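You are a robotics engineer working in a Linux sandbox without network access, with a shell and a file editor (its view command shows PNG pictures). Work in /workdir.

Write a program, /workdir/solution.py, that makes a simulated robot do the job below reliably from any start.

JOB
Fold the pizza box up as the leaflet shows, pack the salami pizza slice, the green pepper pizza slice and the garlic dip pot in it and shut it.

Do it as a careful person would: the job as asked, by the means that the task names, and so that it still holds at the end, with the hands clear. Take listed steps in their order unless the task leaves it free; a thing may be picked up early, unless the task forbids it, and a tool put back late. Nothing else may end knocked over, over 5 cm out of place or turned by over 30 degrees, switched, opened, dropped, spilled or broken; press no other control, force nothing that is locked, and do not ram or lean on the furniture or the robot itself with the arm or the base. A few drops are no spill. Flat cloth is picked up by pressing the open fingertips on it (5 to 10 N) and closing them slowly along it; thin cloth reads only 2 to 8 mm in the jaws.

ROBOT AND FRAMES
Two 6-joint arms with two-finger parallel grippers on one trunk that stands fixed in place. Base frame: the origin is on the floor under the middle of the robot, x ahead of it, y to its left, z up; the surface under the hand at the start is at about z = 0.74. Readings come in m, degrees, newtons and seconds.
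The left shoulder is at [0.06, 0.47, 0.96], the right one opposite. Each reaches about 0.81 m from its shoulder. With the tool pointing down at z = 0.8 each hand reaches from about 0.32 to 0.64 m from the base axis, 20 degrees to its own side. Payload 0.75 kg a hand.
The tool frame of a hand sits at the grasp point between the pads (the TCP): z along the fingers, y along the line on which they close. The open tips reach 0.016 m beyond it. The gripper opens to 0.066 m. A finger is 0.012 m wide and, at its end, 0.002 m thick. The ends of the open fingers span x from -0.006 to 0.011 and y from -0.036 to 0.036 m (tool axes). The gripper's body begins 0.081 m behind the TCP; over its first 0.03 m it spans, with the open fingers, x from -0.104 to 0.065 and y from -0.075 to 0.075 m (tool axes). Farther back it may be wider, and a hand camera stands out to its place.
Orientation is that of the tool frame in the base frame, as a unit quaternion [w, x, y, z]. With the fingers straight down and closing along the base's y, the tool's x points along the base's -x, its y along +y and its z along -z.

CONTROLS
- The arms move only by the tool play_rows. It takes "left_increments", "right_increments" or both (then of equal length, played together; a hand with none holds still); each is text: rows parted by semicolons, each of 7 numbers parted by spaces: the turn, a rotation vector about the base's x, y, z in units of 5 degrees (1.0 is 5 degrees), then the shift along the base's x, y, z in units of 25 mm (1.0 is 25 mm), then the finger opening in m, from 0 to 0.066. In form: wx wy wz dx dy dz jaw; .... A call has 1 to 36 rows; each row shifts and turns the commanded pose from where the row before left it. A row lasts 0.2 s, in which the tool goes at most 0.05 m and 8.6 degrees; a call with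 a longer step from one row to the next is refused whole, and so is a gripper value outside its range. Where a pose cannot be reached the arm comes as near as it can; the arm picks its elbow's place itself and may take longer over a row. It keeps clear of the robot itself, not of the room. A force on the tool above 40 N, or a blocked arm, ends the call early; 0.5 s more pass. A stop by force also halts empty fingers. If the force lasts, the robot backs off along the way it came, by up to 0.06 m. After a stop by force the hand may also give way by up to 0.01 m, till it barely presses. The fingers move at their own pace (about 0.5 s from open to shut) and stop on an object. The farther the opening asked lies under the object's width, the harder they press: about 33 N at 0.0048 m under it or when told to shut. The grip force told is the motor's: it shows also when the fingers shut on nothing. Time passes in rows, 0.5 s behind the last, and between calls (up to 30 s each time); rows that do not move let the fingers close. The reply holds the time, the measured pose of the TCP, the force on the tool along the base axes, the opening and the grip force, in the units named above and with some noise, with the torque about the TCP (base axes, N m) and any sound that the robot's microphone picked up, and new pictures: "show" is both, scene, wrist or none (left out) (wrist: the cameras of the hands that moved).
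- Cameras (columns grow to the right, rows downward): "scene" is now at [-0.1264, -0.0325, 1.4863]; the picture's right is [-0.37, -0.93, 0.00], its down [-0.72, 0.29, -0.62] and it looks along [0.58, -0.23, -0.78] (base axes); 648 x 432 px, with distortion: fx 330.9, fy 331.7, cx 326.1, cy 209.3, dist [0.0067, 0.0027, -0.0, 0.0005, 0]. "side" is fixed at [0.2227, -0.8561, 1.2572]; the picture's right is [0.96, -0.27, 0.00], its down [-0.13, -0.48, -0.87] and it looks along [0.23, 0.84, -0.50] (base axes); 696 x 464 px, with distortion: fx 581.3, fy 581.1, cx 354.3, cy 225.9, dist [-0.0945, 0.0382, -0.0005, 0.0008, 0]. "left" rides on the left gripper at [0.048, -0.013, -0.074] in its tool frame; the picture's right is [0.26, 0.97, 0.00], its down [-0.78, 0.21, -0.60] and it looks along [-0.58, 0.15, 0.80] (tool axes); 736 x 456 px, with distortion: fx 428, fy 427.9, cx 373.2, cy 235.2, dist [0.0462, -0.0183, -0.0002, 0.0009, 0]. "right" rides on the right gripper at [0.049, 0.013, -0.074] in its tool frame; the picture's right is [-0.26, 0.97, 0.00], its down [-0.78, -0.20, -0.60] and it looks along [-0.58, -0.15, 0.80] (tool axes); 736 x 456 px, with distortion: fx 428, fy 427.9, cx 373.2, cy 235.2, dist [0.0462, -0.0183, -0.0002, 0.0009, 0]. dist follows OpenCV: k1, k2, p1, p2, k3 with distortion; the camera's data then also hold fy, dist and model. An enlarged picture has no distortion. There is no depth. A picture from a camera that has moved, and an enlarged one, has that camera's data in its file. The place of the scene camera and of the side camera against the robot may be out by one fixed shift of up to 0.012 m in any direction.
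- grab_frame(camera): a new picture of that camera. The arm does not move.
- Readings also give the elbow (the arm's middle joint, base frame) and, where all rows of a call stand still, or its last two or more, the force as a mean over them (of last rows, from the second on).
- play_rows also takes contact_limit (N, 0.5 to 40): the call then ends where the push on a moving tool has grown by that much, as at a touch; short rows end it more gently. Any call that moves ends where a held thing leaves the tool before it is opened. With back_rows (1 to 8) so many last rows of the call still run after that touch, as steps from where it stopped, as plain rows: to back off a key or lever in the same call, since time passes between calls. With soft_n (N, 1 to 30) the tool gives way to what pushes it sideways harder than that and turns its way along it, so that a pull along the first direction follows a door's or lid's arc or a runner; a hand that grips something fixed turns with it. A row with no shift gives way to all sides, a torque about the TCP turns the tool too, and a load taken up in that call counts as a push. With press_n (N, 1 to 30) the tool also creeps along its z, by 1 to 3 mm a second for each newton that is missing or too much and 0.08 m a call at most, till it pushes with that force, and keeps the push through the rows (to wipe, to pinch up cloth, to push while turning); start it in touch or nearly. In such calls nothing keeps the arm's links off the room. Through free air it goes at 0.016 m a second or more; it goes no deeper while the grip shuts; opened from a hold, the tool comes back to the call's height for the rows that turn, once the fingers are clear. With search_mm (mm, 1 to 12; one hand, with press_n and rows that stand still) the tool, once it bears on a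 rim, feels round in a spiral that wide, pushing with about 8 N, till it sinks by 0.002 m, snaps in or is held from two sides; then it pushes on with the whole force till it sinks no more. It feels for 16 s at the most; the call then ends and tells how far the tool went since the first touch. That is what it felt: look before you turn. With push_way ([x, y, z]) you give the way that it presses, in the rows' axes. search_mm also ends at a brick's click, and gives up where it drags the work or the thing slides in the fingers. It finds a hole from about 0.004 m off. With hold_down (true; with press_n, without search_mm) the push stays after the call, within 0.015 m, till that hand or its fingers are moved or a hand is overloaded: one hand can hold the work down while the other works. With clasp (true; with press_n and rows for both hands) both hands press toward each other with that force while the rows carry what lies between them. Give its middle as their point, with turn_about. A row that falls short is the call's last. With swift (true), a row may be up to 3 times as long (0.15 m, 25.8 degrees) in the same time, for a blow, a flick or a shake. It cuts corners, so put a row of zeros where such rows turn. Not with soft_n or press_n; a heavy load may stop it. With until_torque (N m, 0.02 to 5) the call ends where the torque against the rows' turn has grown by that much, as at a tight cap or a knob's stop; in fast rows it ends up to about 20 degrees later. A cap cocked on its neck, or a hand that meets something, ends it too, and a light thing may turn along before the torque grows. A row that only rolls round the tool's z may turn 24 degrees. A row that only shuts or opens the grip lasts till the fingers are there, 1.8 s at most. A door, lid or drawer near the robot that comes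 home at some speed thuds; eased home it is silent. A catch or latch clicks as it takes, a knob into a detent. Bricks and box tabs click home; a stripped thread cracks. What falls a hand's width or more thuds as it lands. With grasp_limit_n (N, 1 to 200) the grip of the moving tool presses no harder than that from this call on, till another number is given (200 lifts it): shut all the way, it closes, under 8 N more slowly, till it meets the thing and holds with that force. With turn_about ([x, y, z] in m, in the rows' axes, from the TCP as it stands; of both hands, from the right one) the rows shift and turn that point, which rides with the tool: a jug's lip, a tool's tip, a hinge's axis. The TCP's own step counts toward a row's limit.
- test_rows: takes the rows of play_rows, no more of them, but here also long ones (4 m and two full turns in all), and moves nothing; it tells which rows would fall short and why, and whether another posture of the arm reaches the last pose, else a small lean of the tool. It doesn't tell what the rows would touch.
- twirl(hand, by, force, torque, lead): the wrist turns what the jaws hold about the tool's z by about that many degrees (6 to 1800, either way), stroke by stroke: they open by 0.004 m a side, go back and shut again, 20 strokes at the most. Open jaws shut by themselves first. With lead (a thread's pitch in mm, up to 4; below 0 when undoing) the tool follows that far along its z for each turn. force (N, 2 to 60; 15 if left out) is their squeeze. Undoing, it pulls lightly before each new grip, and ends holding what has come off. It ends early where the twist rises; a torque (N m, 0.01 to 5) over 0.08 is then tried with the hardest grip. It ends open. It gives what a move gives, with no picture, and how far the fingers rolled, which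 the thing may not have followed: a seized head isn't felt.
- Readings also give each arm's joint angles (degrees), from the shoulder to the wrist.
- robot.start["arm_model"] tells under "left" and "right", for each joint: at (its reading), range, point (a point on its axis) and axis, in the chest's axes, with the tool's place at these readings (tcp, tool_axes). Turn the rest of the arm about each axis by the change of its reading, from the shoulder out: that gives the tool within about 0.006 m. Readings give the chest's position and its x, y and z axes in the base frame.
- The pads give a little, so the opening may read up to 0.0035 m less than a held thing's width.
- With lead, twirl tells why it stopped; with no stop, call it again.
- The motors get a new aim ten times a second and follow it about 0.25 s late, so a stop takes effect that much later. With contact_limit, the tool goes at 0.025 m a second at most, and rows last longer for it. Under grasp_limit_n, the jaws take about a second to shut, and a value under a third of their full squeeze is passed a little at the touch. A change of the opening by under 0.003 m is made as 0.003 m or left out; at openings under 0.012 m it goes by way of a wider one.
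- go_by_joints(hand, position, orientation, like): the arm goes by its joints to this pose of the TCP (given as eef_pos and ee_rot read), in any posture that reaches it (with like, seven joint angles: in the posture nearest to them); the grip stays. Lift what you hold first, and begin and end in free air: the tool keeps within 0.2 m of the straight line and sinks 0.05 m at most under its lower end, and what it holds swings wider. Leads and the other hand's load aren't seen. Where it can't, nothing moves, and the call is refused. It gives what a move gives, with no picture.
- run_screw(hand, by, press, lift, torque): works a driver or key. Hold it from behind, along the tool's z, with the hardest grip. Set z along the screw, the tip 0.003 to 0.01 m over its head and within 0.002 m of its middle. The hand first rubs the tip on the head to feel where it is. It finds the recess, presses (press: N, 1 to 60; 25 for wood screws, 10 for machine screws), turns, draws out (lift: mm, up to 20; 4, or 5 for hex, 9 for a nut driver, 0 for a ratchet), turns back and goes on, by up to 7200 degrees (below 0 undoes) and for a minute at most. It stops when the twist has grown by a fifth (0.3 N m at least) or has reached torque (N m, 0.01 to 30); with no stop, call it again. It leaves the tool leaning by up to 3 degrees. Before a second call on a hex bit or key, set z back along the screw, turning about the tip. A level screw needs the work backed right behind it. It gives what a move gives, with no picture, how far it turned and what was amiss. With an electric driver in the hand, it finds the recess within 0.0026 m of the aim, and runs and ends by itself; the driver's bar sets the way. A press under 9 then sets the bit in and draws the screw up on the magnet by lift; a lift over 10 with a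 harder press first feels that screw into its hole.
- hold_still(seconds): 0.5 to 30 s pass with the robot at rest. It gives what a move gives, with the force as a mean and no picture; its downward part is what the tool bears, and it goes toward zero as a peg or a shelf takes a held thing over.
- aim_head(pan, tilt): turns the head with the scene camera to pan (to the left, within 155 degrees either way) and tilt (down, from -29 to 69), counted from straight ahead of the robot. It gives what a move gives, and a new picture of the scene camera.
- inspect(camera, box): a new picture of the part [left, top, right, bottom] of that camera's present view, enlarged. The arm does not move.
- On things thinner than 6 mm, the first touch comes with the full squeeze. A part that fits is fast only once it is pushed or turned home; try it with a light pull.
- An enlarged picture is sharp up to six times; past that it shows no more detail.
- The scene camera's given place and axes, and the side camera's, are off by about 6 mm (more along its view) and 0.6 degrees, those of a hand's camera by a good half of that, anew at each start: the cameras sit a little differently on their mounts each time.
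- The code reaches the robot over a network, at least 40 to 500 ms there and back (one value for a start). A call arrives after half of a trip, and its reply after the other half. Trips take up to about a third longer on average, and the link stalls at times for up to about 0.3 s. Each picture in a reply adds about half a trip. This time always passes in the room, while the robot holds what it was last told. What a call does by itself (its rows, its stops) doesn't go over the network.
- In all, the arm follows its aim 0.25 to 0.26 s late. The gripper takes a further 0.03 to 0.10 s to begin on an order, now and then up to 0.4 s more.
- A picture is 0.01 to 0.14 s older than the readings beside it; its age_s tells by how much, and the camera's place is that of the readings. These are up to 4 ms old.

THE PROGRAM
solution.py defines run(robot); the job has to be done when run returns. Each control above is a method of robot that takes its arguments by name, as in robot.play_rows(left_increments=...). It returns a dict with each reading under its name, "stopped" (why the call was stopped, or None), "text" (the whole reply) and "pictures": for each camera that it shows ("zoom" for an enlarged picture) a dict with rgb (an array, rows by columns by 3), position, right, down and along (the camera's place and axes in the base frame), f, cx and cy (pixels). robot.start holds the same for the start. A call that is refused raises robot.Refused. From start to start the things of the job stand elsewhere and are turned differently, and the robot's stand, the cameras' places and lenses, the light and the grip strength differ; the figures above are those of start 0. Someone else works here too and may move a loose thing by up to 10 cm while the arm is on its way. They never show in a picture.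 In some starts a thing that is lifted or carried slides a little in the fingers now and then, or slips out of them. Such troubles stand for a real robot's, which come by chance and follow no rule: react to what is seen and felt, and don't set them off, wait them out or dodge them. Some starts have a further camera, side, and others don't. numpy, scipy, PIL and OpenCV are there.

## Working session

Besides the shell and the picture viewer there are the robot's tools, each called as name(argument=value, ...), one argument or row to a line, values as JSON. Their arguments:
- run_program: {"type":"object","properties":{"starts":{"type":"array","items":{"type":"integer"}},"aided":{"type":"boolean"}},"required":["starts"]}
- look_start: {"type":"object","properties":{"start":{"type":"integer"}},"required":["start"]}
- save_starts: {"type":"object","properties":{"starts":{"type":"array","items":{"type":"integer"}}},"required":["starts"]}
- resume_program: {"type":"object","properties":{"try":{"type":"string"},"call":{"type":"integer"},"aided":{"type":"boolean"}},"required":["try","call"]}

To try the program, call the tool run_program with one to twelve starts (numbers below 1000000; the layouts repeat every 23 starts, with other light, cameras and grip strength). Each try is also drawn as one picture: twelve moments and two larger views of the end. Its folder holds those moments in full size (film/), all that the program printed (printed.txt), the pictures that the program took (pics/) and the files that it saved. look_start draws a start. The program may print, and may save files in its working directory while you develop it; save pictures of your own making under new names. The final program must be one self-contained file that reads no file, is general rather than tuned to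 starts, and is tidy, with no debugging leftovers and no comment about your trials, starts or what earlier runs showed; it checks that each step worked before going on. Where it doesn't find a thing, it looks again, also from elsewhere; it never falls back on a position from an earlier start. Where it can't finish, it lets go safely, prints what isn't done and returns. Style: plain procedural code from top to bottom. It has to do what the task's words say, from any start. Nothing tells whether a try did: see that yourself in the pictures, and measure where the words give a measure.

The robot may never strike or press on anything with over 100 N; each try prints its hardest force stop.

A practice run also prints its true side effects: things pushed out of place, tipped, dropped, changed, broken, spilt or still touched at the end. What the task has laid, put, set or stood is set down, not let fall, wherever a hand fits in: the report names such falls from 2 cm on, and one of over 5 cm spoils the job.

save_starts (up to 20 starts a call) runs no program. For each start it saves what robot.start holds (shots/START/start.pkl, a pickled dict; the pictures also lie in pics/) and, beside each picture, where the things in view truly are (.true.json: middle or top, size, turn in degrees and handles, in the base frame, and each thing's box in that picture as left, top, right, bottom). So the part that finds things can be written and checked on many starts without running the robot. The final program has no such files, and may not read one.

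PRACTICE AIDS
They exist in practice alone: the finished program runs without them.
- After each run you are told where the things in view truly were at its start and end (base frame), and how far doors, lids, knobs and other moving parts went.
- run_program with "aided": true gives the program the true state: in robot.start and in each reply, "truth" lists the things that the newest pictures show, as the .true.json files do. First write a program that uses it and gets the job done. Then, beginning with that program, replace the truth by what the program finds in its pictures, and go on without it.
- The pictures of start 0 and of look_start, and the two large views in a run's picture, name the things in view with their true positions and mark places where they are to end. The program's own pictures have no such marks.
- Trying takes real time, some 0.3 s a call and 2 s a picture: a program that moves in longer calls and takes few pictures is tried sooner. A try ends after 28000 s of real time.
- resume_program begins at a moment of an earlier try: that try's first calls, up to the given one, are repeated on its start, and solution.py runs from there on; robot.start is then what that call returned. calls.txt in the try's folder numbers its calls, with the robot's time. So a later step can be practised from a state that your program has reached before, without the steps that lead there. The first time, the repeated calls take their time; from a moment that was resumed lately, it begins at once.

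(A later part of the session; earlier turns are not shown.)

run_program(
  starts=[49,57,58,59,60,61,62,63,64,65,66,67],
  aided=true,
)

```text
start 49: the program ran to its end; ended at 1272 s after 614 calls; force stops 0; side effects: none; picture: runs/050_start49/film.png
truly, at the start (base frame, m): pizza box middle [0.454, 0.122, 0.741], turned 159.0 degrees; salami pizza slice middle [0.541, -0.377, 0.762], turned 98.0 degrees; pizza box inside top [0.453, 0.12, 0.743], turned 159.0 degrees; green pepper pizza slice middle [0.458, -0.396, 0.762], turned 107.0 degrees; garlic dip pot middle [0.373, -0.415, 0.763], turned -77.0 degrees; pizza box lid flap middle [0.329, -0.204, 0.741], turned to 0.0 degrees (shut 90.0, open 0.0); pizza board middle [0.458, -0.396, 0.746], turned -77.0 degrees; pizza box right back ear middle [0.302, 0.051, 0.741], turned to 0.0 degrees (shut 90.0, open 0.0); pizza box right lid wing middle [0.268, -0.065, 0.741], turned to 0.0 degrees (shut 90.0, open 0.0); pizza box back wall middle [0.41, 0.009, 0.741], turned to -0.0 degrees (shut 90.0, open 0.0); pizza box left lid wing middle [0.467, -0.141, 0.741], turned to 0.0 degrees (shut 90.0, open 0.0); pizza box lid middle [0.369, -0.099, 0.741], turned to 0.0 degrees (shut 90.0, open 0.0); pizza box right side middle [0.345, 0.164, 0.741], turned to 0.0 degrees (shut 90.0, open 0.0); pizza box left back ear middle [0.519, -0.032, 0.741], turned to 0.0 degrees (shut 90.0, open 0.0); pizza box left side middle [0.562, 0.08, 0.741], turned to 0.0 degrees (shut 90.0, open 0.0); pizza box right front ear middle [0.389, 0.278, 0.741], turned to -0.0 degrees (shut 90.0, open 0.0)
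truly, at the end (base frame, m): pizza box middle [0.35, 0.099, 0.741], turned 175.0 degrees; salami pizza slice middle [0.391, 0.08, 0.753], turned 72.0 degrees; pizza box inside top [0.35, 0.098, 0.743], turned 175.0 degrees; green pepper pizza slice middle [0.304, 0.089, 0.753], turned 98.0 degrees; garlic dip pot middle [0.354, 0.139, 0.754], turned -82.0 degrees; pizza board middle [0.458, -0.396, 0.746], turned -77.0 degrees; pizza box wall top middle [0.358, 0.192, 0.791], turned to 89.8 degrees (shut 90.0, open 0.0); pizza box right front ear middle [0.296, 0.198, 0.766], turned to 89.6 degrees (shut 90.0, open 0.0); pizza box front wall middle [0.358, 0.196, 0.766], turned to 89.4 degrees (shut 90.0, open 0.0); pizza box inner wall middle [0.358, 0.189, 0.766], turned to 89.3 degrees (shut 90.0, open 0.0); pizza box lid flap middle [0.357, 0.184, 0.772], turned to 87.4 degrees (shut 90.0, open 0.0); pizza box left front ear middle [0.42, 0.187, 0.766], turned to 89.6 degrees (shut 90.0, open 0.0); pizza box right side middle [0.259, 0.107, 0.766], turned to 90.0 degrees (shut 90.0, open 0.0); pizza box right lid wing middle [0.262, 0.103, 0.772], turned to 88.0 degrees (shut 90.0, open 0.0); pizza box lid middle [0.349, 0.092, 0.791], turned to 92.2 degrees (shut 90.0, open 0.0); pizza box left lid wing middle [0.435, 0.088, 0.772], turned to 93.4 degrees (shut 90.0, open 0.0)
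truly, parts that move: pizza box lid flap turns from 90 (shut) to 0 (open) degrees: 0 at the start, 0 to 139.7 on the way, 87.4 at the end; pizza box right back ear turns from 90 (shut) to 0 (open) degrees: 0 at the start, -65.6 to 168.5 on the way, 89.4 at the end; pizza box right lid wing turns from 90 (shut) to 0 (open) degrees: 0 at the start, 0 to 161.9 on the way, 88 at the end; pizza box back wall turns from 90 (shut) to 0 (open) degrees: -0 at the start, -0.5 to 90.5 on the way, 87.4 at the end; pizza box left lid wing turns from 90 (shut) to 0 (open) degrees: 0 at the start, 0 to 167.1 on the way, 93.4 at the end; pizza box lid turns from 90 (shut) to 0 (open) degrees: 0 at the start, -0.8 to 92.2 on the way, 92.2 at the end; pizza box right side turns from 90 (shut) to 0 (open) degrees: 0 at the start, 0 to 158.5 on the way, 90 at the end; pizza box left back ear turns from 90 (shut) to 0 (open) degrees: 0 at the start, -61.9 to 168.2 on the way, 89.4 at the end

start 57: the program ran to its end; ended at 1211 s after 567 calls; force stops 0; side effects: none; picture: runs/050_start57/film.png
truly, at the start (base frame, m): pizza box middle [0.424, 0.088, 0.741], turned 155.0 degrees; salami pizza slice middle [0.53, -0.399, 0.762], turned 94.0 degrees; pizza box inside top [0.424, 0.086, 0.743], turned 155.0 degrees; green pepper pizza slice middle [0.446, -0.412, 0.762], turned 103.0 degrees; garlic dip pot middle [0.359, -0.425, 0.763], turned -81.0 degrees; pizza box right back ear middle [0.269, 0.026, 0.741], turned to 0.0 degrees (shut 90.0, open 0.0); pizza box back wall middle [0.374, -0.022, 0.741], turned to -0.0 degrees (shut 90.0, open 0.0); pizza box right lid wing middle [0.228, -0.087, 0.741], turned to 0.0 degrees (shut 90.0, open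 0.0); pizza box lid flap middle [0.279, -0.229, 0.741], turned to 0.0 degrees (shut 90.0, open 0.0); pizza box right side middle [0.319, 0.136, 0.741], turned to 0.0 degrees (shut 90.0, open 0.0); pizza box lid middle [0.326, -0.128, 0.741], turned to 0.0 degrees (shut 90.0, open 0.0); pizza board middle [0.446, -0.412, 0.746], turned -81.0 degrees; pizza box left back ear middle [0.48, -0.07, 0.741], turned to 0.0 degrees (shut 90.0, open 0.0); pizza box left lid wing middle [0.421, -0.175, 0.741], turned to 0.0 degrees (shut 90.0, open 0.0); pizza box left side middle [0.53, 0.04, 0.741], turned to 0.0 degrees (shut 90.0, open 0.0); pizza box right front ear middle [0.37, 0.248, 0.741], turned to -0.0 degrees (shut 90.0, open 0.0)
truly, at the end (base frame, m): pizza box middle [0.352, 0.113, 0.741], turned 174.0 degrees; salami pizza slice middle [0.393, 0.096, 0.753], turned 70.0 degrees; pizza box inside top [0.352, 0.112, 0.743], turned 174.0 degrees; green pepper pizza slice middle [0.306, 0.106, 0.753], turned 98.0 degrees; garlic dip pot middle [0.357, 0.152, 0.754], turned -88.0 degrees; pizza board middle [0.446, -0.412, 0.746], turned -81.0 degrees; pizza box wall top middle [0.362, 0.206, 0.791], turned to 88.5 degrees (shut 90.0, open 0.0); pizza box right front ear middle [0.3, 0.213, 0.766], turned to 89.6 degrees (shut 90.0, open 0.0); pizza box front wall middle [0.363, 0.209, 0.766], turned to 89.4 degrees (shut 90.0, open 0.0); pizza box inner wall middle [0.362, 0.202, 0.767], turned to 90.7 degrees (shut 90.0, open 0.0); pizza box lid flap middle [0.362, 0.198, 0.77], turned to 87.1 degrees (shut 90.0, open 0.0); pizza box left front ear middle [0.424, 0.199, 0.766], turned to 89.6 degrees (shut 90.0, open 0.0); pizza box right side middle [0.261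, 0.123, 0.766], turned to 89.8 degrees (shut 90.0, open 0.0); pizza box right lid wing middle [0.268, 0.119, 0.771], turned to 97.4 degrees (shut 90.0, open 0.0); pizza box lid middle [0.351, 0.106, 0.79], turned to 92.6 degrees (shut 90.0, open 0.0); pizza box left lid wing middle [0.436, 0.1, 0.771], turned to 97.1 degrees (shut 90.0, open 0.0)
truly, parts that move: pizza box right back ear turns from 90 (shut) to 0 (open) degrees: 0 at the start, -68.2 to 167.9 on the way, 89.4 at the end; pizza box back wall turns from 90 (shut) to 0 (open) degrees: -0 at the start, -0.3 to 90.5 on the way, 87.5 at the end; pizza box right lid wing turns from 90 (shut) to 0 (open) degrees: 0 at the start, 0 to 169.1 on the way, 97.4 at the end; pizza box lid flap turns from 90 (shut) to 0 (open) degrees: 0 at the start, 0 to 135.8 on the way, 87.1 at the end; pizza box right side turns from 90 (shut) to 0 (open) degrees: 0 at the start, 0 to 158.9 on the way, 89.8 at the end; pizza box lid turns from 90 (shut) to 0 (open) degrees: 0 at the start, -2.4 to 92.6 on the way, 92.6 at the end; pizza box left back ear turns from 90 (shut) to 0 (open) degrees: 0 at the start, -76.2 to 170.6 on the way, 89.4 at the end; pizza box left lid wing turns from 90 (shut) to 0 (open) degrees: 0 at the start, 0 to 167.4 on the way, 97.1 at the end

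start 58: the program ran to its end; ended at 1372 s after 579 calls; force stops 0; side effects: none; picture: runs/050_start58/film.png
truly, at the start (base frame, m): pizza box middle [0.392, 0.131, 0.741], turned -179.0 degrees; salami pizza slice middle [0.501, -0.368, 0.762], turned 89.0 degrees; pizza box inside top [0.392, 0.129, 0.743], turned -179.0 degrees; green pepper pizza slice middle [0.416, -0.373, 0.762], turned 98.0 degrees; garlic dip pot middle [0.328, -0.379, 0.763], turned -86.0 degrees; pizza box back wall middle [0.393, 0.009, 0.741], turned to -0.0 degrees (shut 90.0, open 0.0); pizza box right back ear middle [0.277, 0.009, 0.741], turned to 0.0 degrees (shut 90.0, open 0.0); pizza box right side middle [0.276, 0.129, 0.741], turned to 0.0 degrees (shut 90.0, open 0.0); pizza box left back ear middle [0.509, 0.011, 0.741], turned to 0.0 degrees (shut 90.0, open 0.0); pizza box lid middle [0.395, -0.107, 0.741], turned to 0.0 degrees (shut 90.0, open 0.0); pizza box left side middle [0.508, 0.132, 0.741], turned to 0.0 degrees (shut 90.0, open 0.0); pizza box right lid wing middle [0.288, -0.111, 0.741], turned to 0.0 degrees (shut 90.0, open 0.0); pizza board middle [0.416, -0.373, 0.746], turned -86.0 degrees; pizza box front wall middle [0.391, 0.252, 0.741], turned to -0.0 degrees (shut 90.0, open 0.0); pizza box lid flap middle [0.396, -0.218, 0.741], turned to 0.0 degrees (shut 90.0, open 0.0); pizza box right front ear middle [0.275, 0.252, 0.741], turned to -0.0 degrees (shut 90.0, open 0.0)
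truly, at the end (base frame, m): pizza box middle [0.347, 0.1, 0.741], turned 174.0 degrees; salami pizza slice middle [0.388, 0.081, 0.753], turned 71.0 degrees; pizza box inside top [0.347, 0.098, 0.743], turned 174.0 degrees; green pepper pizza slice middle [0.302, 0.091, 0.753], turned 98.0 degrees; garlic dip pot middle [0.349, 0.137, 0.754], turned -91.0 degrees; pizza board middle [0.416, -0.373, 0.746], turned -86.0 degrees; pizza box wall top middle [0.356, 0.193, 0.791], turned to 90.5 degrees (shut 90.0, open 0.0); pizza box right front ear middle [0.294, 0.198, 0.766], turned to 89.6 degrees (shut 90.0, open 0.0); pizza box front wall middle [0.356, 0.196, 0.766], turned to 89.4 degrees (shut 90.0, open 0.0); pizza box inner wall middle [0.356, 0.189, 0.766], turned to 88.6 degrees (shut 90.0, open 0.0); pizza box lid flap middle [0.355, 0.184, 0.767], turned to 86.3 degrees (shut 90.0, open 0.0); pizza box left front ear middle [0.418, 0.187, 0.766], turned to 89.6 degrees (shut 90.0, open 0.0); pizza box right side middle [0.256, 0.108, 0.766], turned to 90.1 degrees (shut 90.0, open 0.0); pizza box right lid wing middle [0.262, 0.104, 0.77], turned to 96.2 degrees (shut 90.0, open 0.0); pizza box lid middle [0.346, 0.092, 0.789], turned to 93.4 degrees (shut 90.0, open 0.0); pizza box left lid wing middle [0.432, 0.087, 0.77], turned to 92.7 degrees (shut 90.0, open 0.0)
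truly, parts that move: pizza box back wall turns from 90 (shut) to 0 (open) degrees: -0 at the start, -0.6 to 90.5 on the way, 87.5 at the end; pizza box right back ear turns from 90 (shut) to 0 (open) degrees: 0 at the start, -63.7 to 165.6 on the way, 89.4 at the end; pizza box right side turns from 90 (shut) to 0 (open) degrees: 0 at the start, 0 to 157.9 on the way, 90.1 at the end; pizza box left back ear turns from 90 (shut) to 0 (open) degrees: 0 at the start, -77.1 to 168.3 on the way, 89.5 at the end; pizza box lid turns from 90 (shut) to 0 (open) degrees: 0 at the start, -0.1 to 93.4 on the way, 93.4 at the end; pizza box left side turns from 90 (shut) to 0 (open) degrees: 0 at the start, 0 to 160.5 on the way, 90.6 at the end; pizza box right lid wing turns from 90 (shut) to 0 (open) degrees: 0 at the start, 0 to 166.3 on the way, 96.2 at the end; pizza box front wall turns from 90 (shut) to 0 (open) degrees: -0 at the start, -0 to 90.6 on the way, 89.4 at the end

start 59: the program ran to its end; ended at 1270 s after 580 calls; force stops 0; side effects: none; picture: runs/050_start59/film.png
truly, at the start (base frame, m): pizza box middle [0.444, 0.075, 0.741], turned 172.0 degrees; salami pizza slice middle [0.538, -0.413, 0.762], turned 88.0 degrees; pizza box inside top [0.444, 0.074, 0.743], turned 172.0 degrees; green pepper pizza slice middle [0.453, -0.417, 0.762], turned 97.0 degrees; garlic dip pot middle [0.365, -0.422, 0.763], turned -87.0 degrees; pizza box right back ear middle [0.312, -0.028, 0.741], turned to 0.0 degrees (shut 90.0, open 0.0); pizza box right side middle [0.329, 0.092, 0.741], turned to 0.0 degrees (shut 90.0, open 0.0); pizza box back wall middle [0.427, -0.045, 0.741], turned to -0.0 degrees (shut 90.0, open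 0.0); pizza box right lid wing middle [0.304, -0.147, 0.741], turned to 0.0 degrees (shut 90.0, open 0.0); pizza box lid middle [0.41, -0.16, 0.741], turned to 0.0 degrees (shut 90.0, open 0.0); pizza box left back ear middle [0.542, -0.061, 0.741], turned to 0.0 degrees (shut 90.0, open 0.0); pizza box right front ear middle [0.347, 0.213, 0.741], turned to -0.0 degrees (shut 90.0, open 0.0); pizza box lid flap middle [0.394, -0.27, 0.741], turned to 0.0 degrees (shut 90.0, open 0.0); pizza box left side middle [0.559, 0.059, 0.741], turned to 0.0 degrees (shut 90.0, open 0.0); pizza box front wall middle [0.462, 0.195, 0.741], turned to -0.0 degrees (shut 90.0, open 0.0); pizza board middle [0.453, -0.417, 0.746], turned -87.0 degrees
truly, at the end (base frame, m): pizza box middle [0.353, 0.1, 0.741], turned 174.0 degrees; salami pizza slice middle [0.394, 0.081, 0.753], turned 71.0 degrees; pizza box inside top [0.353, 0.098, 0.743], turned 174.0 degrees; green pepper pizza slice middle [0.307, 0.088, 0.753], turned 99.0 degrees; garlic dip pot middle [0.358, 0.14, 0.754], turned -92.0 degrees; pizza board middle [0.453, -0.417, 0.746], turned -87.0 degrees; pizza box wall top middle [0.362, 0.193, 0.791], turned to 89.5 degrees (shut 90.0, open 0.0); pizza box right front ear middle [0.3, 0.199, 0.766], turned to 89.6 degrees (shut 90.0, open 0.0); pizza box front wall middle [0.363, 0.196, 0.766], turned to 89.4 degrees (shut 90.0, open 0.0); pizza box inner wall middle [0.362, 0.189, 0.766], turned to 89.6 degrees (shut 90.0, open 0.0); pizza box lid flap middle [0.361, 0.184, 0.77], turned to 87.0 degrees (shut 90.0, open 0.0); pizza box left front ear middle [0.424, 0.186, 0.766], turned to 89.6 degrees (shut 90.0, open 0.0); pizza box right side middle [0.262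, 0.109, 0.766], turned to 90.0 degrees (shut 90.0, open 0.0); pizza box right lid wing middle [0.266, 0.104, 0.771], turned to 90.6 degrees (shut 90.0, open 0.0); pizza box lid middle [0.352, 0.093, 0.79], turned to 92.7 degrees (shut 90.0, open 0.0); pizza box left lid wing middle [0.437, 0.087, 0.771], turned to 96.8 degrees (shut 90.0, open 0.0)
truly, parts that move: pizza box right back ear turns from 90 (shut) to 0 (open) degrees: 0 at the start, -64.1 to 169.2 on the way, 89.5 at the end; pizza box right side turns from 90 (shut) to 0 (open) degrees: 0 at the start, 0 to 157.9 on the way, 90 at the end; pizza box back wall turns from 90 (shut) to 0 (open) degrees: -0 at the start, -0.4 to 90.5 on the way, 87.5 at the end; pizza box right lid wing turns from 90 (shut) to 0 (open) degrees: 0 at the start, 0 to 163.7 on the way, 90.6 at the end; pizza box lid turns from 90 (shut) to 0 (open) degrees: 0 at the start, 0 to 92.7 on the way, 92.7 at the end; pizza box left back ear turns from 90 (shut) to 0 (open) degrees: 0 at the start, -76.4 to 166.1 on the way, 89.4 at the end; pizza box right front ear turns from 90 (shut) to 0 (open) degrees: -0 at the start, -68.5 to 159 on the way, 89.6 at the end; pizza box lid flap turns from 90 (shut) to 0 (open) degrees: 0 at the start, 0 to 132.6 on the way, 87 at the end

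start 60: the program ran to its end; ended at 1231 s after 573 calls; force stops 0; side effects: none; picture: runs/050_start60/film.png
truly, at the start (base frame, m): pizza box middle [0.439, 0.129, 0.741], turned 154.0 degrees; salami pizza slice middle [0.602, -0.383, 0.762], turned 82.0 degrees; pizza box inside top [0.439, 0.127, 0.743], turned 154.0 degrees; green pepper pizza slice middle [0.517, -0.379, 0.762], turned 91.0 degrees; garlic dip pot middle [0.429, -0.375, 0.763], turned -93.0 degrees; pizza box back wall middle [0.387, 0.019, 0.741], turned to -0.0 degrees (shut 90.0, open 0.0); pizza box right back ear middle [0.283, 0.07, 0.741], turned to 0.0 degrees (shut 90.0, open 0.0); pizza box lid middle [0.337, -0.085, 0.741], turned to 0.0 degrees (shut 90.0, open 0.0); pizza box lid flap middle [0.289, -0.186, 0.741], turned to 0.0 degrees (shut 90.0, open 0.0); pizza box right lid wing middle [0.24, -0.042, 0.741], turned to 0.0 degrees (shut 90.0, open 0.0); pizza box left back ear middle [0.492, -0.03, 0.741], turned to 0.0 degrees (shut 90.0, open 0.0); pizza box right side middle [0.335, 0.179, 0.741], turned to 0.0 degrees (shut 90.0, open 0.0); pizza box left lid wing middle [0.432, -0.134, 0.741], turned to 0.0 degrees (shut 90.0, open 0.0); pizza board middle [0.517, -0.379, 0.746], turned -93.0 degrees; pizza box left side middle [0.544, 0.079, 0.741], turned to 0.0 degrees (shut 90.0, open 0.0); pizza box front wall middle [0.492, 0.238, 0.741], turned to -0.0 degrees (shut 90.0, open 0.0)
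truly, at the end (base frame, m): pizza box middle [0.346, 0.101, 0.741], turned 176.0 degrees; salami pizza slice middle [0.388, 0.086, 0.753], turned 73.0 degrees; pizza box inside top [0.346, 0.099, 0.743], turned 176.0 degrees; green pepper pizza slice middle [0.301, 0.09, 0.753], turned 100.0 degrees; garlic dip pot middle [0.351, 0.142, 0.754], turned -97.0 degrees; pizza box wall top middle [0.353, 0.194, 0.79], turned to 90.8 degrees (shut 90.0, open 0.0); pizza box right front ear middle [0.291, 0.199, 0.766], turned to 89.6 degrees (shut 90.0, open 0.0); pizza box front wall middle [0.353, 0.197, 0.766], turned to 89.4 degrees (shut 90.0, open 0.0); pizza board middle [0.517, -0.379, 0.746], turned -93.0 degrees; pizza box inner wall middle [0.353, 0.19, 0.766], turned to 88.4 degrees (shut 90.0, open 0.0); pizza box lid flap middle [0.352, 0.186, 0.769], turned to 86.6 degrees (shut 90.0, open 0.0); pizza box left front ear middle [0.415, 0.189, 0.766], turned to 89.6 degrees (shut 90.0, open 0.0); pizza box right side middle [0.254, 0.108, 0.766], turned to 90.0 degrees (shut 90.0, open 0.0); pizza box right lid wing middle [0.259, 0.104, 0.77], turned to 90.3 degrees (shut 90.0, open 0.0); pizza box lid middle [0.345, 0.094, 0.79], turned to 93.0 degrees (shut 90.0, open 0.0); pizza box left lid wing middle [0.429, 0.09, 0.771], turned to 98.1 degrees (shut 90.0, open 0.0)
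truly, parts that move: pizza box back wall turns from 90 (shut) to 0 (open) degrees: -0 at the start, -0.2 to 90.5 on the way, 87.5 at the end; pizza box right back ear turns from 90 (shut) to 0 (open) degrees: 0 at the start, -64.1 to 169.8 on the way, 89.8 at the end; pizza box lid turns from 90 (shut) to 0 (open) degrees: 0 at the start, 0 to 93 on the way, 93 at the end; pizza box lid flap turns from 90 (shut) to 0 (open) degrees: 0 at the start, 0 to 133.8 on the way, 86.6 at the end; pizza box right lid wing turns from 90 (shut) to 0 (open) degrees: 0 at the start, 0 to 164.9 on the way, 90.3 at the end; pizza box left back ear turns from 90 (shut) to 0 (open) degrees: 0 at the start, -75.8 to 168.4 on the way, 89.4 at the end; pizza box right side turns from 90 (shut) to 0 (open) degrees: 0 at the start, 0 to 158.2 on the way, 90 at the end; pizza box left lid wing turns from 90 (shut) to 0 (open) degrees: 0 at the start, 0 to 169.1 on the way, 98.1 at the end

start 61: the program ran to its end; ended at 1434 s after 566 calls; force stops 0; side effects: none; picture: runs/050_start61/film.png
truly, at the start (base frame, m): pizza box middle [0.431, 0.124, 0.741], turned 178.0 degrees; salami pizza slice middle [0.611, -0.359, 0.762], turned 92.0 degrees; pizza box inside top [0.431, 0.122, 0.743], turned 178.0 degrees; green pepper pizza slice middle [0.526, -0.368, 0.762], turned 101.0 degrees; garlic dip pot middle [0.439, -0.378, 0.763], turned -83.0 degrees; pizza box lid flap middle [0.421, -0.225, 0.741], turned to 0.0 degrees (shut 90.0, open 0.0); pizza board middle [0.526, -0.368, 0.746], turned -83.0 degrees; pizza box right back ear middle [0.311, 0.007, 0.741], turned to 0.0 degrees (shut 90.0, open 0.0); pizza box right side middle [0.315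, 0.127, 0.741], turned to 0.0 degrees (shut 90.0, open 0.0); pizza box back wall middle [0.427, 0.003, 0.741], turned to -0.0 degrees (shut 90.0, open 0.0); pizza box lid middle [0.424, -0.113, 0.741], turned to 0.0 degrees (shut 90.0, open 0.0); pizza box right lid wing middle [0.318, -0.114, 0.741], turned to 0.0 degrees (shut 90.0, open 0.0); pizza box left lid wing middle [0.53, -0.12, 0.741], turned to 0.0 degrees (shut 90.0, open 0.0); pizza box left back ear middle [0.543, 0.0, 0.741], turned to 0.0 degrees (shut 90.0, open 0.0); pizza box right front ear middle [0.319, 0.25, 0.741], turned to -0.0 degrees (shut 90.0, open 0.0); pizza box left side middle [0.547, 0.12, 0.741], turned to 0.0 degrees (shut 90.0, open 0.0)
truly, at the end (base frame, m): pizza box middle [0.352, 0.101, 0.741], turned 176.0 degrees; salami pizza slice middle [0.395, 0.086, 0.753], turned 72.0 degrees; pizza box inside top [0.352, 0.099, 0.743], turned 176.0 degrees; green pepper pizza slice middle [0.307, 0.089, 0.753], turned 100.0 degrees; garlic dip pot middle [0.357, 0.143, 0.754], turned -88.0 degrees; pizza box wall top middle [0.359, 0.194, 0.791], turned to 90.2 degrees (shut 90.0, open 0.0); pizza box right front ear middle [0.297, 0.198, 0.766], turned to 89.6 degrees (shut 90.0, open 0.0); pizza box front wall middle [0.359, 0.197, 0.766], turned to 89.4 degrees (shut 90.0, open 0.0); pizza board middle [0.526, -0.368, 0.746], turned -83.0 degrees; pizza box lid flap middle [0.358, 0.186, 0.772], turned to 87.6 degrees (shut 90.0, open 0.0); pizza box inner wall middle [0.359, 0.19, 0.766], turned to 89.0 degrees (shut 90.0, open 0.0); pizza box left front ear middle [0.421, 0.19, 0.766], turned to 89.6 degrees (shut 90.0, open 0.0); pizza box right lid wing middle [0.268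, 0.103, 0.772], turned to 98.1 degrees (shut 90.0, open 0.0); pizza box right side middle [0.261, 0.107, 0.766], turned to 90.0 degrees (shut 90.0, open 0.0); pizza box lid middle [0.352, 0.094, 0.791], turned to 91.9 degrees (shut 90.0, open 0.0); pizza box left lid wing middle [0.437, 0.091, 0.772], turned to 94.4 degrees (shut 90.0, open 0.0)
truly, parts that move: pizza box lid flap turns from 90 (shut) to 0 (open) degrees: 0 at the start, 0 to 139 on the way, 87.6 at the end; pizza box right back ear turns from 90 (shut) to 0 (open) degrees: 0 at the start, -65.4 to 166.1 on the way, 89.4 at the end; pizza box right side turns from 90 (shut) to 0 (open) degrees: 0 at the start, 0 to 158.4 on the way, 90 at the end; pizza box back wall turns from 90 (shut) to 0 (open) degrees: -0 at the start, -0.4 to 90.5 on the way, 87.4 at the end; pizza box lid turns from 90 (shut) to 0 (open) degrees: 0 at the start, -0.1 to 91.9 on the way, 91.9 at the end; pizza box right lid wing turns from 90 (shut) to 0 (open) degrees: 0 at the start, 0 to 168.2 on the way, 98.1 at the end; pizza box left lid wing turns from 90 (shut) to 0 (open) degrees: 0 at the start, 0 to 167.4 on the way, 94.4 at the end; pizza box left back ear turns from 90 (shut) to 0 (open) degrees: 0 at the start, -77.1 to 169.6 on the way, 89.7 at the end

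start 62: the program ran to its end; ended at 1231 s after 544 calls; force stops 0; side effects: none; picture: runs/050_start62/film.png
truly, at the start (base frame, m): pizza box middle [0.459, 0.105, 0.741], turned 172.0 degrees; salami pizza slice middle [0.511, -0.391, 0.762], turned 81.0 degrees; pizza box inside top [0.459, 0.103, 0.743], turned 172.0 degrees; green pepper pizza slice middle [0.426, -0.385, 0.762], turned 90.0 degrees; garlic dip pot middle [0.339, -0.378, 0.763], turned -94.0 degrees; pizza box right back ear middle [0.327, 0.002, 0.741], turned to 0.0 degrees (shut 90.0, open 0.0); pizza box right side middle [0.344, 0.121, 0.741], turned to 0.0 degrees (shut 90.0, open 0.0); pizza box back wall middle [0.441, -0.015, 0.741], turned to -0.0 degrees (shut 90.0, open 0.0); pizza board middle [0.426, -0.385, 0.746], turned -94.0 degrees; pizza box right lid wing middle [0.319, -0.118, 0.741], turned to 0.0 degrees (shut 90.0, open 0.0); pizza box right front ear middle [0.362, 0.243, 0.741], turned to -0.0 degrees (shut 90.0, open 0.0); pizza box lid middle [0.424, -0.13, 0.741], turned to 0.0 degrees (shut 90.0, open 0.0); pizza box lid flap middle [0.408, -0.24, 0.741], turned to 0.0 degrees (shut 90.0, open 0.0); pizza box front wall middle [0.476, 0.225, 0.741], turned to -0.0 degrees (shut 90.0, open 0.0); pizza box left back ear middle [0.556, -0.032, 0.741], turned to 0.0 degrees (shut 90.0, open 0.0); pizza box left side middle [0.574, 0.088, 0.741], turned to 0.0 degrees (shut 90.0, open 0.0)
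truly, at the end (base frame, m): pizza box middle [0.352, 0.103, 0.741], turned 174.0 degrees; salami pizza slice middle [0.393, 0.086, 0.753], turned 70.0 degrees; pizza box inside top [0.352, 0.101, 0.743], turned 174.0 degrees; green pepper pizza slice middle [0.306, 0.094, 0.753], turned 96.0 degrees; garlic dip pot middle [0.357, 0.143, 0.754], turned -100.0 degrees; pizza board middle [0.426, -0.385, 0.746], turned -94.0 degrees; pizza box wall top middle [0.362, 0.196, 0.791], turned to 90.0 degrees (shut 90.0, open 0.0); pizza box right front ear middle [0.3, 0.202, 0.766], turned to 89.6 degrees (shut 90.0, open 0.0); pizza box front wall middle [0.362, 0.199, 0.766], turned to 89.4 degrees (shut 90.0, open 0.0); pizza box inner wall middle [0.362, 0.192, 0.766], turned to 89.2 degrees (shut 90.0, open 0.0); pizza box lid flap middle [0.361, 0.187, 0.767], turned to 86.3 degrees (shut 90.0, open 0.0); pizza box left front ear middle [0.424, 0.189, 0.766], turned to 89.6 degrees (shut 90.0, open 0.0); pizza box right side middle [0.261, 0.113, 0.766], turned to 89.9 degrees (shut 90.0, open 0.0); pizza box right lid wing middle [0.267, 0.108, 0.77], turned to 96.4 degrees (shut 90.0, open 0.0); pizza box lid middle [0.351, 0.096, 0.789], turned to 93.4 degrees (shut 90.0, open 0.0); pizza box left lid wing middle [0.435, 0.089, 0.77], turned to 97.1 degrees (shut 90.0, open 0.0)
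truly, parts that move: pizza box right back ear turns from 90 (shut) to 0 (open) degrees: 0 at the start, -65 to 167 on the way, 89.4 at the end; pizza box right side turns from 90 (shut) to 0 (open) degrees: 0 at the start, 0 to 158.4 on the way, 89.9 at the end; pizza box back wall turns from 90 (shut) to 0 (open) degrees: -0 at the start, -0.4 to 90.5 on the way, 87.5 at the end; pizza box right lid wing turns from 90 (shut) to 0 (open) degrees: 0 at the start, 0 to 166.4 on the way, 96.4 at the end; pizza box right front ear turns from 90 (shut) to 0 (open) degrees: -0 at the start, -70.1 to 157.4 on the way, 89.6 at the end; pizza box lid turns from 90 (shut) to 0 (open) degrees: 0 at the start, -1.6 to 93.4 on the way, 93.4 at the end; pizza box lid flap turns from 90 (shut) to 0 (open) degrees: 0 at the start, 0 to 135.4 on the way, 86.3 at the end; pizza box front wall turns from 90 (shut) to 0 (open) degrees: -0 at the start, -0 to 90.7 on the way, 89.4 at the end

start 63: the program ran to its end; ended at 1172 s after 550 calls; force stops 0; side effects: none; picture: runs/050_start63/film.png
truly, at the start (base frame, m): pizza box middle [0.473, 0.1, 0.741], turned -174.0 degrees; salami pizza slice middle [0.569, -0.378, 0.762], turned 97.0 degrees; pizza box inside top [0.473, 0.099, 0.743], turned -174.0 degrees; green pepper pizza slice middle [0.486, -0.396, 0.762], turned 106.0 degrees; garlic dip pot middle [0.4, -0.415, 0.763], turned -78.0 degrees; pizza board middle [0.486, -0.396, 0.746], turned -78.0 degrees; pizza box right back ear middle [0.371, -0.032, 0.741], turned to 0.0 degrees (shut 90.0, open 0.0); pizza box right side middle [0.358, 0.088, 0.741], turned to 0.0 degrees (shut 90.0, open 0.0); pizza box right lid wing middle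 [0.393, -0.15, 0.741], turned to 0.0 degrees (shut 90.0, open 0.0); pizza box lid flap middle [0.51, -0.246, 0.741], turned to 0.0 degrees (shut 90.0, open 0.0); pizza box back wall middle [0.486, -0.02, 0.741], turned to -0.0 degrees (shut 90.0, open 0.0); pizza box right front ear middle [0.345, 0.21, 0.741], turned to -0.0 degrees (shut 90.0, open 0.0); pizza box lid middle [0.498, -0.136, 0.741], turned to 0.0 degrees (shut 90.0, open 0.0); pizza box front wall middle [0.46, 0.221, 0.741], turned to -0.0 degrees (shut 90.0, open 0.0); pizza box wall top middle [0.457, 0.249, 0.741], turned to -0.0 degrees (shut 90.0, open 0.0); pizza box left back ear middle [0.601, -0.007, 0.741], turned to 0.0 degrees (shut 90.0, open 0.0)
truly, at the end (base frame, m): pizza box middle [0.356, 0.105, 0.741], turned 175.0 degrees; salami pizza slice middle [0.397, 0.087, 0.753], turned 71.0 degrees; pizza box inside top [0.356, 0.103, 0.743], turned 175.0 degrees; green pepper pizza slice middle [0.309, 0.092, 0.753], turned 99.0 degrees; garlic dip pot middle [0.36, 0.144, 0.754], turned -83.0 degrees; pizza board middle [0.486, -0.396, 0.746], turned -78.0 degrees; pizza box wall top middle [0.365, 0.198, 0.791], turned to 89.0 degrees (shut 90.0, open 0.0); pizza box right front ear middle [0.303, 0.203, 0.766], turned to 89.6 degrees (shut 90.0, open 0.0); pizza box front wall middle [0.365, 0.201, 0.766], turned to 89.4 degrees (shut 90.0, open 0.0); pizza box inner wall middle [0.364, 0.194, 0.767], turned to 90.2 degrees (shut 90.0, open 0.0); pizza box lid flap middle [0.364, 0.19, 0.768], turned to 86.4 degrees (shut 90.0, open 0.0); pizza box left front ear middle [0.426, 0.192, 0.766], turned to 89.6 degrees (shut 90.0, open 0.0); pizza box right side middle [0.265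, 0.113, 0.766], turned to 90.0 degrees (shut 90.0, open 0.0); pizza box right lid wing middle [0.269, 0.108, 0.77], turned to 89.0 degrees (shut 90.0, open 0.0); pizza box lid middle [0.355, 0.098, 0.789], turned to 93.4 degrees (shut 90.0, open 0.0); pizza box left lid wing middle [0.44, 0.093, 0.77], turned to 97.0 degrees (shut 90.0, open 0.0)
truly, parts that move: pizza box right back ear turns from 90 (shut) to 0 (open) degrees: 0 at the start, -66.9 to 170.1 on the way, 89.5 at the end; pizza box right side turns from 90 (shut) to 0 (open) degrees: 0 at the start, 0 to 158.7 on the way, 90 at the end; pizza box right lid wing turns from 90 (shut) to 0 (open) degrees: 0 at the start, 0 to 163 on the way, 89 at the end; pizza box lid flap turns from 90 (shut) to 0 (open) degrees: 0 at the start, 0 to 134.5 on the way, 86.4 at the end; pizza box back wall turns from 90 (shut) to 0 (open) degrees: -0 at the start, -0.2 to 90.5 on the way, 87.5 at the end; pizza box right front ear turns from 90 (shut) to 0 (open) degrees: -0 at the start, -70.7 to 158.2 on the way, 89.6 at the end; pizza box lid turns from 90 (shut) to 0 (open) degrees: 0 at the start, 0 to 93.4 on the way, 93.4 at the end; pizza box front wall turns from 90 (shut) to 0 (open) degrees: -0 at the start, -0 to 90.6 on the way, 89.4 at the end

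start 64: the program ran to its end; ended at 1457 s after 569 calls; force stops 0; side effects: none; picture: runs/050_start64/film.png
truly, at the start (base frame, m): pizza box middle [0.397, 0.115, 0.741], turned 149.0 degrees; salami pizza slice middle [0.557, -0.401, 0.762], turned 92.0 degrees; pizza box inside top [0.396, 0.114, 0.743], turned 149.0 degrees; green pepper pizza slice middle [0.473, -0.412, 0.762], turned 101.0 degrees; garlic dip pot middle [0.385, -0.422, 0.763], turned -83.0 degrees; pizza box back wall middle [0.334, 0.011, 0.741], turned to -0.0 degrees (shut 90.0, open 0.0); pizza box right back ear middle [0.235, 0.072, 0.741], turned to 0.0 degrees (shut 90.0, open 0.0); pizza box right lid wing middle [0.181, -0.035, 0.741], turned to 0.0 degrees (shut 90.0, open 0.0); pizza box lid middle [0.273, -0.088, 0.741], turned to 0.0 degrees (shut 90.0, open 0.0); pizza box right side middle [0.298, 0.175, 0.741], turned to 0.0 degrees (shut 90.0, open 0.0); pizza box left back ear middle [0.433, -0.049, 0.741], turned to 0.0 degrees (shut 90.0, open 0.0); pizza box left lid wing middle [0.362, -0.146, 0.741], turned to 0.0 degrees (shut 90.0, open 0.0); pizza box left side middle [0.496, 0.054, 0.741], turned to 0.0 degrees (shut 90.0, open 0.0); pizza box lid flap middle [0.215, -0.183, 0.741], turned to 0.0 degrees (shut 90.0, open 0.0); pizza box front wall middle [0.46, 0.218, 0.741], turned to -0.0 degrees (shut 90.0, open 0.0); pizza box right front ear middle [0.362, 0.28, 0.741], turned to -0.0 degrees (shut 90.0, open 0.0)
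truly, at the end (base frame, m): pizza box middle [0.345, 0.108, 0.741], turned 174.0 degrees; salami pizza slice middle [0.388, 0.092, 0.753], turned 69.0 degrees; pizza box inside top [0.345, 0.106, 0.743], turned 174.0 degrees; green pepper pizza slice middle [0.299, 0.1, 0.753], turned 98.0 degrees; garlic dip pot middle [0.349, 0.149, 0.754], turned -89.0 degrees; pizza board middle [0.473, -0.411, 0.746], turned -83.0 degrees; pizza box wall top middle [0.354, 0.201, 0.791], turned to 88.4 degrees (shut 90.0, open 0.0); pizza box right front ear middle [0.292, 0.207, 0.766], turned to 89.6 degrees (shut 90.0, open 0.0); pizza box front wall middle [0.354, 0.204, 0.766], turned to 89.4 degrees (shut 90.0, open 0.0); pizza box inner wall middle [0.354, 0.197, 0.767], turned to 90.8 degrees (shut 90.0, open 0.0); pizza box lid flap middle [0.353, 0.192, 0.767], turned to 86.2 degrees (shut 90.0, open 0.0); pizza box left front ear middle [0.416, 0.194, 0.766], turned to 89.6 degrees (shut 90.0, open 0.0); pizza box right side middle [0.254, 0.117, 0.766], turned to 90.1 degrees (shut 90.0, open 0.0); pizza box right lid wing middle [0.261, 0.112, 0.77], turned to 98.5 degrees (shut 90.0, open 0.0); pizza box lid middle [0.344, 0.1, 0.789], turned to 93.5 degrees (shut 90.0, open 0.0); pizza box left lid wing middle [0.428, 0.095, 0.77], turned to 98.5 degrees (shut 90.0, open 0.0)
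truly, parts that move: pizza box back wall turns from 90 (shut) to 0 (open) degrees: -0 at the start, -0.4 to 90.5 on the way, 87.5 at the end; pizza box right back ear turns from 90 (shut) to 0 (open) degrees: 0 at the start, -64.4 to 168.7 on the way, 89.4 at the end; pizza box right lid wing turns from 90 (shut) to 0 (open) degrees: 0 at the start, 0 to 168.1 on the way, 98.5 at the end; pizza box lid turns from 90 (shut) to 0 (open) degrees: 0 at the start, 0 to 93.5 on the way, 93.5 at the end; pizza box right side turns from 90 (shut) to 0 (open) degrees: 0 at the start, 0 to 158.5 on the way, 90.1 at the end; pizza box left back ear turns from 90 (shut) to 0 (open) degrees: 0 at the start, -70.6 to 167.9 on the way, 89.4 at the end; pizza box left lid wing turns from 90 (shut) to 0 (open) degrees: 0 at the start, 0 to 168.6 on the way, 98.5 at the end; pizza box left side turns from 90 (shut) to 0 (open) degrees: 0 at the start, 0 to 159.3 on the way, 90.1 at the end

start 65: the program ran to its end; ended at 1264 s after 588 calls; force stops 0; side effects: none; picture: runs/050_start65/film.png
truly, at the start (base frame, m): pizza box middle [0.449, 0.14, 0.741], turned 164.0 degrees; salami pizza slice middle [0.554, -0.407, 0.762], turned 70.0 degrees; pizza box inside top [0.449, 0.138, 0.743], turned 164.0 degrees; green pepper pizza slice middle [0.472, -0.385, 0.762], turned 79.0 degrees; garlic dip pot middle [0.387, -0.362, 0.763], turned -105.0 degrees; pizza box right back ear middle [0.305, 0.055, 0.741], turned to 0.0 degrees (shut 90.0, open 0.0); pizza box right lid wing middle [0.282, -0.063, 0.741], turned to 0.0 degrees (shut 90.0, open 0.0); pizza box back wall middle [0.416, 0.023, 0.741], turned to -0.0 degrees (shut 90.0, open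 0.0); pizza board middle [0.472, -0.385, 0.746], turned -105.0 degrees; pizza box lid middle [0.385, -0.089, 0.741], turned to 0.0 degrees (shut 90.0, open 0.0); pizza box right side middle [0.337, 0.171, 0.741], turned to 0.0 degrees (shut 90.0, open 0.0); pizza box lid flap middle [0.355, -0.196, 0.741], turned to 0.0 degrees (shut 90.0, open 0.0); pizza box left back ear middle [0.528, -0.008, 0.741], turned to 0.0 degrees (shut 90.0, open 0.0); pizza box left lid wing middle [0.486, -0.121, 0.741], turned to 0.0 degrees (shut 90.0, open 0.0); pizza box right front ear middle [0.371, 0.289, 0.741], turned to -0.0 degrees (shut 90.0, open 0.0); pizza box left side middle [0.561, 0.108, 0.741], turned to 0.0 degrees (shut 90.0, open 0.0)
truly, at the end (base frame, m): pizza box middle [0.351, 0.103, 0.741], turned 175.0 degrees; salami pizza slice middle [0.394, 0.084, 0.753], turned 71.0 degrees; pizza box inside top [0.35, 0.101, 0.743], turned 175.0 degrees; green pepper pizza slice middle [0.304, 0.093, 0.753], turned 99.0 degrees; garlic dip pot middle [0.354, 0.142, 0.754], turned -109.0 degrees; pizza board middle [0.472, -0.385, 0.746], turned -105.0 degrees; pizza box wall top middle [0.359, 0.196, 0.791], turned to 89.2 degrees (shut 90.0, open 0.0); pizza box right front ear middle [0.297, 0.201, 0.766], turned to 89.6 degrees (shut 90.0, open 0.0); pizza box front wall middle [0.359, 0.199, 0.766], turned to 89.4 degrees (shut 90.0, open 0.0); pizza box inner wall middle [0.358, 0.192, 0.766], turned to 90.0 degrees (shut 90.0, open 0.0); pizza box lid flap middle [0.358, 0.188, 0.767], turned to 86.2 degrees (shut 90.0, open 0.0); pizza box left front ear middle [0.421, 0.191, 0.766], turned to 89.6 degrees (shut 90.0, open 0.0); pizza box right side middle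 [0.259, 0.111, 0.766], turned to 90.0 degrees (shut 90.0, open 0.0); pizza box right lid wing middle [0.264, 0.106, 0.769], turned to 91.5 degrees (shut 90.0, open 0.0); pizza box lid middle [0.35, 0.096, 0.789], turned to 93.5 degrees (shut 90.0, open 0.0); pizza box left lid wing middle [0.436, 0.091, 0.77], turned to 93.4 degrees (shut 90.0, open 0.0)
truly, parts that move: pizza box right back ear turns from 90 (shut) to 0 (open) degrees: 0 at the start, -62.7 to 169.2 on the way, 89.4 at the end; pizza box right lid wing turns from 90 (shut) to 0 (open) degrees: 0 at the start, 0 to 167.4 on the way, 91.5 at the end; pizza box back wall turns from 90 (shut) to 0 (open) degrees: -0 at the start, -0.5 to 90.5 on the way, 87.5 at the end; pizza box lid turns from 90 (shut) to 0 (open) degrees: 0 at the start, 0 to 93.5 on the way, 93.5 at the end; pizza box right side turns from 90 (shut) to 0 (open) degrees: 0 at the start, 0 to 157.8 on the way, 90 at the end; pizza box lid flap turns from 90 (shut) to 0 (open) degrees: 0 at the start, 0 to 136.8 on the way, 86.2 at the end; pizza box left back ear turns from 90 (shut) to 0 (open) degrees: 0 at the start, -66.9 to 168.6 on the way, 89.4 at the end; pizza box left lid wing turns from 90 (shut) to 0 (open) degrees: 0 at the start, 0 to 167 on the way, 93.4 at the end

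start 66: the program ran to its end; ended at 1271 s after 563 calls; force stops 0; side effects: none; picture: runs/050_start66/film.png
truly, at the start (base frame, m): pizza box middle [0.466, 0.095, 0.741], turned 153.0 degrees; salami pizza slice middle [0.489, -0.367, 0.762], turned 82.0 degrees; pizza box inside top [0.465, 0.094, 0.743], turned 153.0 degrees; green pepper pizza slice middle [0.404, -0.363, 0.762], turned 91.0 degrees; garlic dip pot middle [0.316, -0.359, 0.763], turned -93.0 degrees; pizza box right back ear middle [0.308, 0.039, 0.741], turned to 0.0 degrees (shut 90.0, open 0.0); pizza box right lid wing middle [0.263, -0.072, 0.741], turned to 0.0 degrees (shut 90.0, open 0.0); pizza box back wall middle [0.411, -0.013, 0.741], turned to -0.0 degrees (shut 90.0, open 0.0); pizza box lid middle [0.359, -0.117, 0.741], turned to 0.0 degrees (shut 90.0, open 0.0); pizza board middle [0.404, -0.363, 0.746], turned -93.0 degrees; pizza box right side middle [0.362, 0.147, 0.741], turned to 0.0 degrees (shut 90.0, open 0.0); pizza box lid flap middle [0.309, -0.216, 0.741], turned to 0.0 degrees (shut 90.0, open 0.0); pizza box left lid wing middle [0.453, -0.167, 0.741], turned to 0.0 degrees (shut 90.0, open 0.0); pizza box left back ear middle [0.515, -0.065, 0.741], turned to 0.0 degrees (shut 90.0, open 0.0); pizza box left side middle [0.57, 0.043, 0.741], turned to 0.0 degrees (shut 90.0, open 0.0); pizza box right front ear middle [0.417, 0.257, 0.741], turned to -0.0 degrees (shut 90.0, open 0.0)
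truly, at the end (base frame, m): pizza box middle [0.366, 0.11, 0.741], turned 174.0 degrees; salami pizza slice middle [0.409, 0.094, 0.753], turned 72.0 degrees; pizza box inside top [0.366, 0.108, 0.743], turned 174.0 degrees; green pepper pizza slice middle [0.317, 0.099, 0.753], turned 99.0 degrees; garlic dip pot middle [0.369, 0.153, 0.754], turned -97.0 degrees; pizza board middle [0.404, -0.363, 0.746], turned -93.0 degrees; pizza box wall top middle [0.376, 0.203, 0.791], turned to 89.7 degrees (shut 90.0, open 0.0); pizza box right front ear middle [0.314, 0.209, 0.766], turned to 89.6 degrees (shut 90.0, open 0.0); pizza box front wall middle [0.376, 0.206, 0.766], turned to 89.4 degrees (shut 90.0, open 0.0); pizza box inner wall middle [0.375, 0.199, 0.766], turned to 89.5 degrees (shut 90.0, open 0.0); pizza box lid flap middle [0.375, 0.195, 0.77], turned to 87.0 degrees (shut 90.0, open 0.0); pizza box left front ear middle [0.438, 0.196, 0.766], turned to 89.6 degrees (shut 90.0, open 0.0); pizza box right side middle [0.275, 0.119, 0.766], turned to 90.1 degrees (shut 90.0, open 0.0); pizza box right lid wing middle [0.279, 0.115, 0.771], turned to 91.0 degrees (shut 90.0, open 0.0); pizza box lid middle [0.365, 0.103, 0.79], turned to 92.6 degrees (shut 90.0, open 0.0); pizza box left lid wing middle [0.449, 0.097, 0.771], turned to 98.5 degrees (shut 90.0, open 0.0)
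truly, parts that move: pizza box right back ear turns from 90 (shut) to 0 (open) degrees: 0 at the start, -63.2 to 167.4 on the way, 89.4 at the end; pizza box right lid wing turns from 90 (shut) to 0 (open) degrees: 0 at the start, 0 to 166.2 on the way, 91 at the end; pizza box back wall turns from 90 (shut) to 0 (open) degrees: -0 at the start, -0.6 to 90.5 on the way, 87.5 at the end; pizza box lid turns from 90 (shut) to 0 (open) degrees: 0 at the start, -1.2 to 92.6 on the way, 92.6 at the end; pizza box right side turns from 90 (shut) to 0 (open) degrees: 0 at the start, 0 to 157.9 on the way, 90.1 at the end; pizza box lid flap turns from 90 (shut) to 0 (open) degrees: 0 at the start, 0 to 135.5 on the way, 87 at the end; pizza box left lid wing turns from 90 (shut) to 0 (open) degrees: 0 at the start, 0 to 167.5 on the way, 98.5 at the end; pizza box left back ear turns from 90 (shut) to 0 (open) degrees: 0 at the start, -49.6 to 169.2 on the way, 89.4 at the end

start 67: the program ran to its end; ended at 1359 s after 570 calls; force stops 0; side effects: none; picture: runs/050_start67/film.png
truly, at the start (base frame, m): pizza box middle [0.425, 0.127, 0.741], turned 177.0 degrees; salami pizza slice middle [0.499, -0.365, 0.762], turned 93.0 degrees; pizza box inside top [0.425, 0.125, 0.743], turned 177.0 degrees; green pepper pizza slice middle [0.414, -0.376, 0.762], turned 102.0 degrees; garlic dip pot middle [0.327, -0.388, 0.763], turned -82.0 degrees; pizza box right back ear middle [0.303, 0.012, 0.741], turned to 0.0 degrees (shut 90.0, open 0.0); pizza box back wall middle [0.419, 0.006, 0.741], turned to -0.0 degrees (shut 90.0, open 0.0); pizza box right side middle [0.309, 0.133, 0.741], turned to 0.0 degrees (shut 90.0, open 0.0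); pizza box right lid wing middle [0.307, -0.108, 0.741], turned to 0.0 degrees (shut 90.0, open 0.0); pizza box lid middle [0.413, -0.11, 0.741], turned to 0.0 degrees (shut 90.0, open 0.0); pizza board middle [0.414, -0.376, 0.746], turned -82.0 degrees; pizza box left back ear middle [0.535, 0.001, 0.741], turned to 0.0 degrees (shut 90.0, open 0.0); pizza box left side middle [0.541, 0.121, 0.741], turned to 0.0 degrees (shut 90.0, open 0.0); pizza box right front ear middle [0.315, 0.255, 0.741], turned to -0.0 degrees (shut 90.0, open 0.0); pizza box front wall middle [0.431, 0.248, 0.741], turned to -0.0 degrees (shut 90.0, open 0.0); pizza box wall top middle [0.432, 0.276, 0.741], turned to -0.0 degrees (shut 90.0, open 0.0)
truly, at the end (base frame, m): pizza box middle [0.348, 0.098, 0.741], turned 173.0 degrees; salami pizza slice middle [0.388, 0.08, 0.753], turned 72.0 degrees; pizza box inside top [0.347, 0.096, 0.743], turned 173.0 degrees; green pepper pizza slice middle [0.303, 0.089, 0.753], turned 97.0 degrees; garlic dip pot middle [0.353, 0.139, 0.754], turned -88.0 degrees; pizza board middle [0.414, -0.376, 0.746], turned -82.0 degrees; pizza box wall top middle [0.358, 0.191, 0.791], turned to 89.0 degrees (shut 90.0, open 0.0); pizza box right front ear middle [0.296, 0.198, 0.766], turned to 89.6 degrees (shut 90.0, open 0.0); pizza box front wall middle [0.359, 0.194, 0.766], turned to 89.4 degrees (shut 90.0, open 0.0); pizza box inner wall middle [0.358, 0.187, 0.767], turned to 90.2 degrees (shut 90.0, open 0.0); pizza box lid flap middle [0.357, 0.183, 0.764], turned to 85.5 degrees (shut 90.0, open 0.0); pizza box left front ear middle [0.42, 0.184, 0.766], turned to 89.6 degrees (shut 90.0, open 0.0); pizza box right side middle [0.257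, 0.108, 0.766], turned to 90.1 degrees (shut 90.0, open 0.0); pizza box right lid wing middle [0.26, 0.103, 0.768], turned to 89.1 degrees (shut 90.0, open 0.0); pizza box lid middle [0.347, 0.091, 0.787], turned to 94.3 degrees (shut 90.0, open 0.0); pizza box left lid wing middle [0.431, 0.084, 0.768], turned to 97.7 degrees (shut 90.0, open 0.0)
truly, parts that move: pizza box right back ear turns from 90 (shut) to 0 (open) degrees: 0 at the start, -63.6 to 165.9 on the way, 89.5 at the end; pizza box back wall turns from 90 (shut) to 0 (open) degrees: -0 at the start, -0.3 to 90.5 on the way, 87.7 at the end; pizza box right side turns from 90 (shut) to 0 (open) degrees: 0 at the start, 0 to 157.9 on the way, 90.1 at the end; pizza box right lid wing turns from 90 (shut) to 0 (open) degrees: 0 at the start, 0 to 162.3 on the way, 89.1 at the end; pizza box lid turns from 90 (shut) to 0 (open) degrees: 0 at the start, -0.7 to 94.3 on the way, 94.3 at the end; pizza box left back ear turns from 90 (shut) to 0 (open) degrees: 0 at the start, -60.1 to 170.7 on the way, 89.5 at the end; pizza box left side turns from 90 (shut) to 0 (open) degrees: 0 at the start, 0 to 156.4 on the way, 90.2 at the end; pizza box right front ear turns from 90 (shut) to 0 (open) degrees: -0 at the start, -68.5 to 159 on the way, 89.6 at the end
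```

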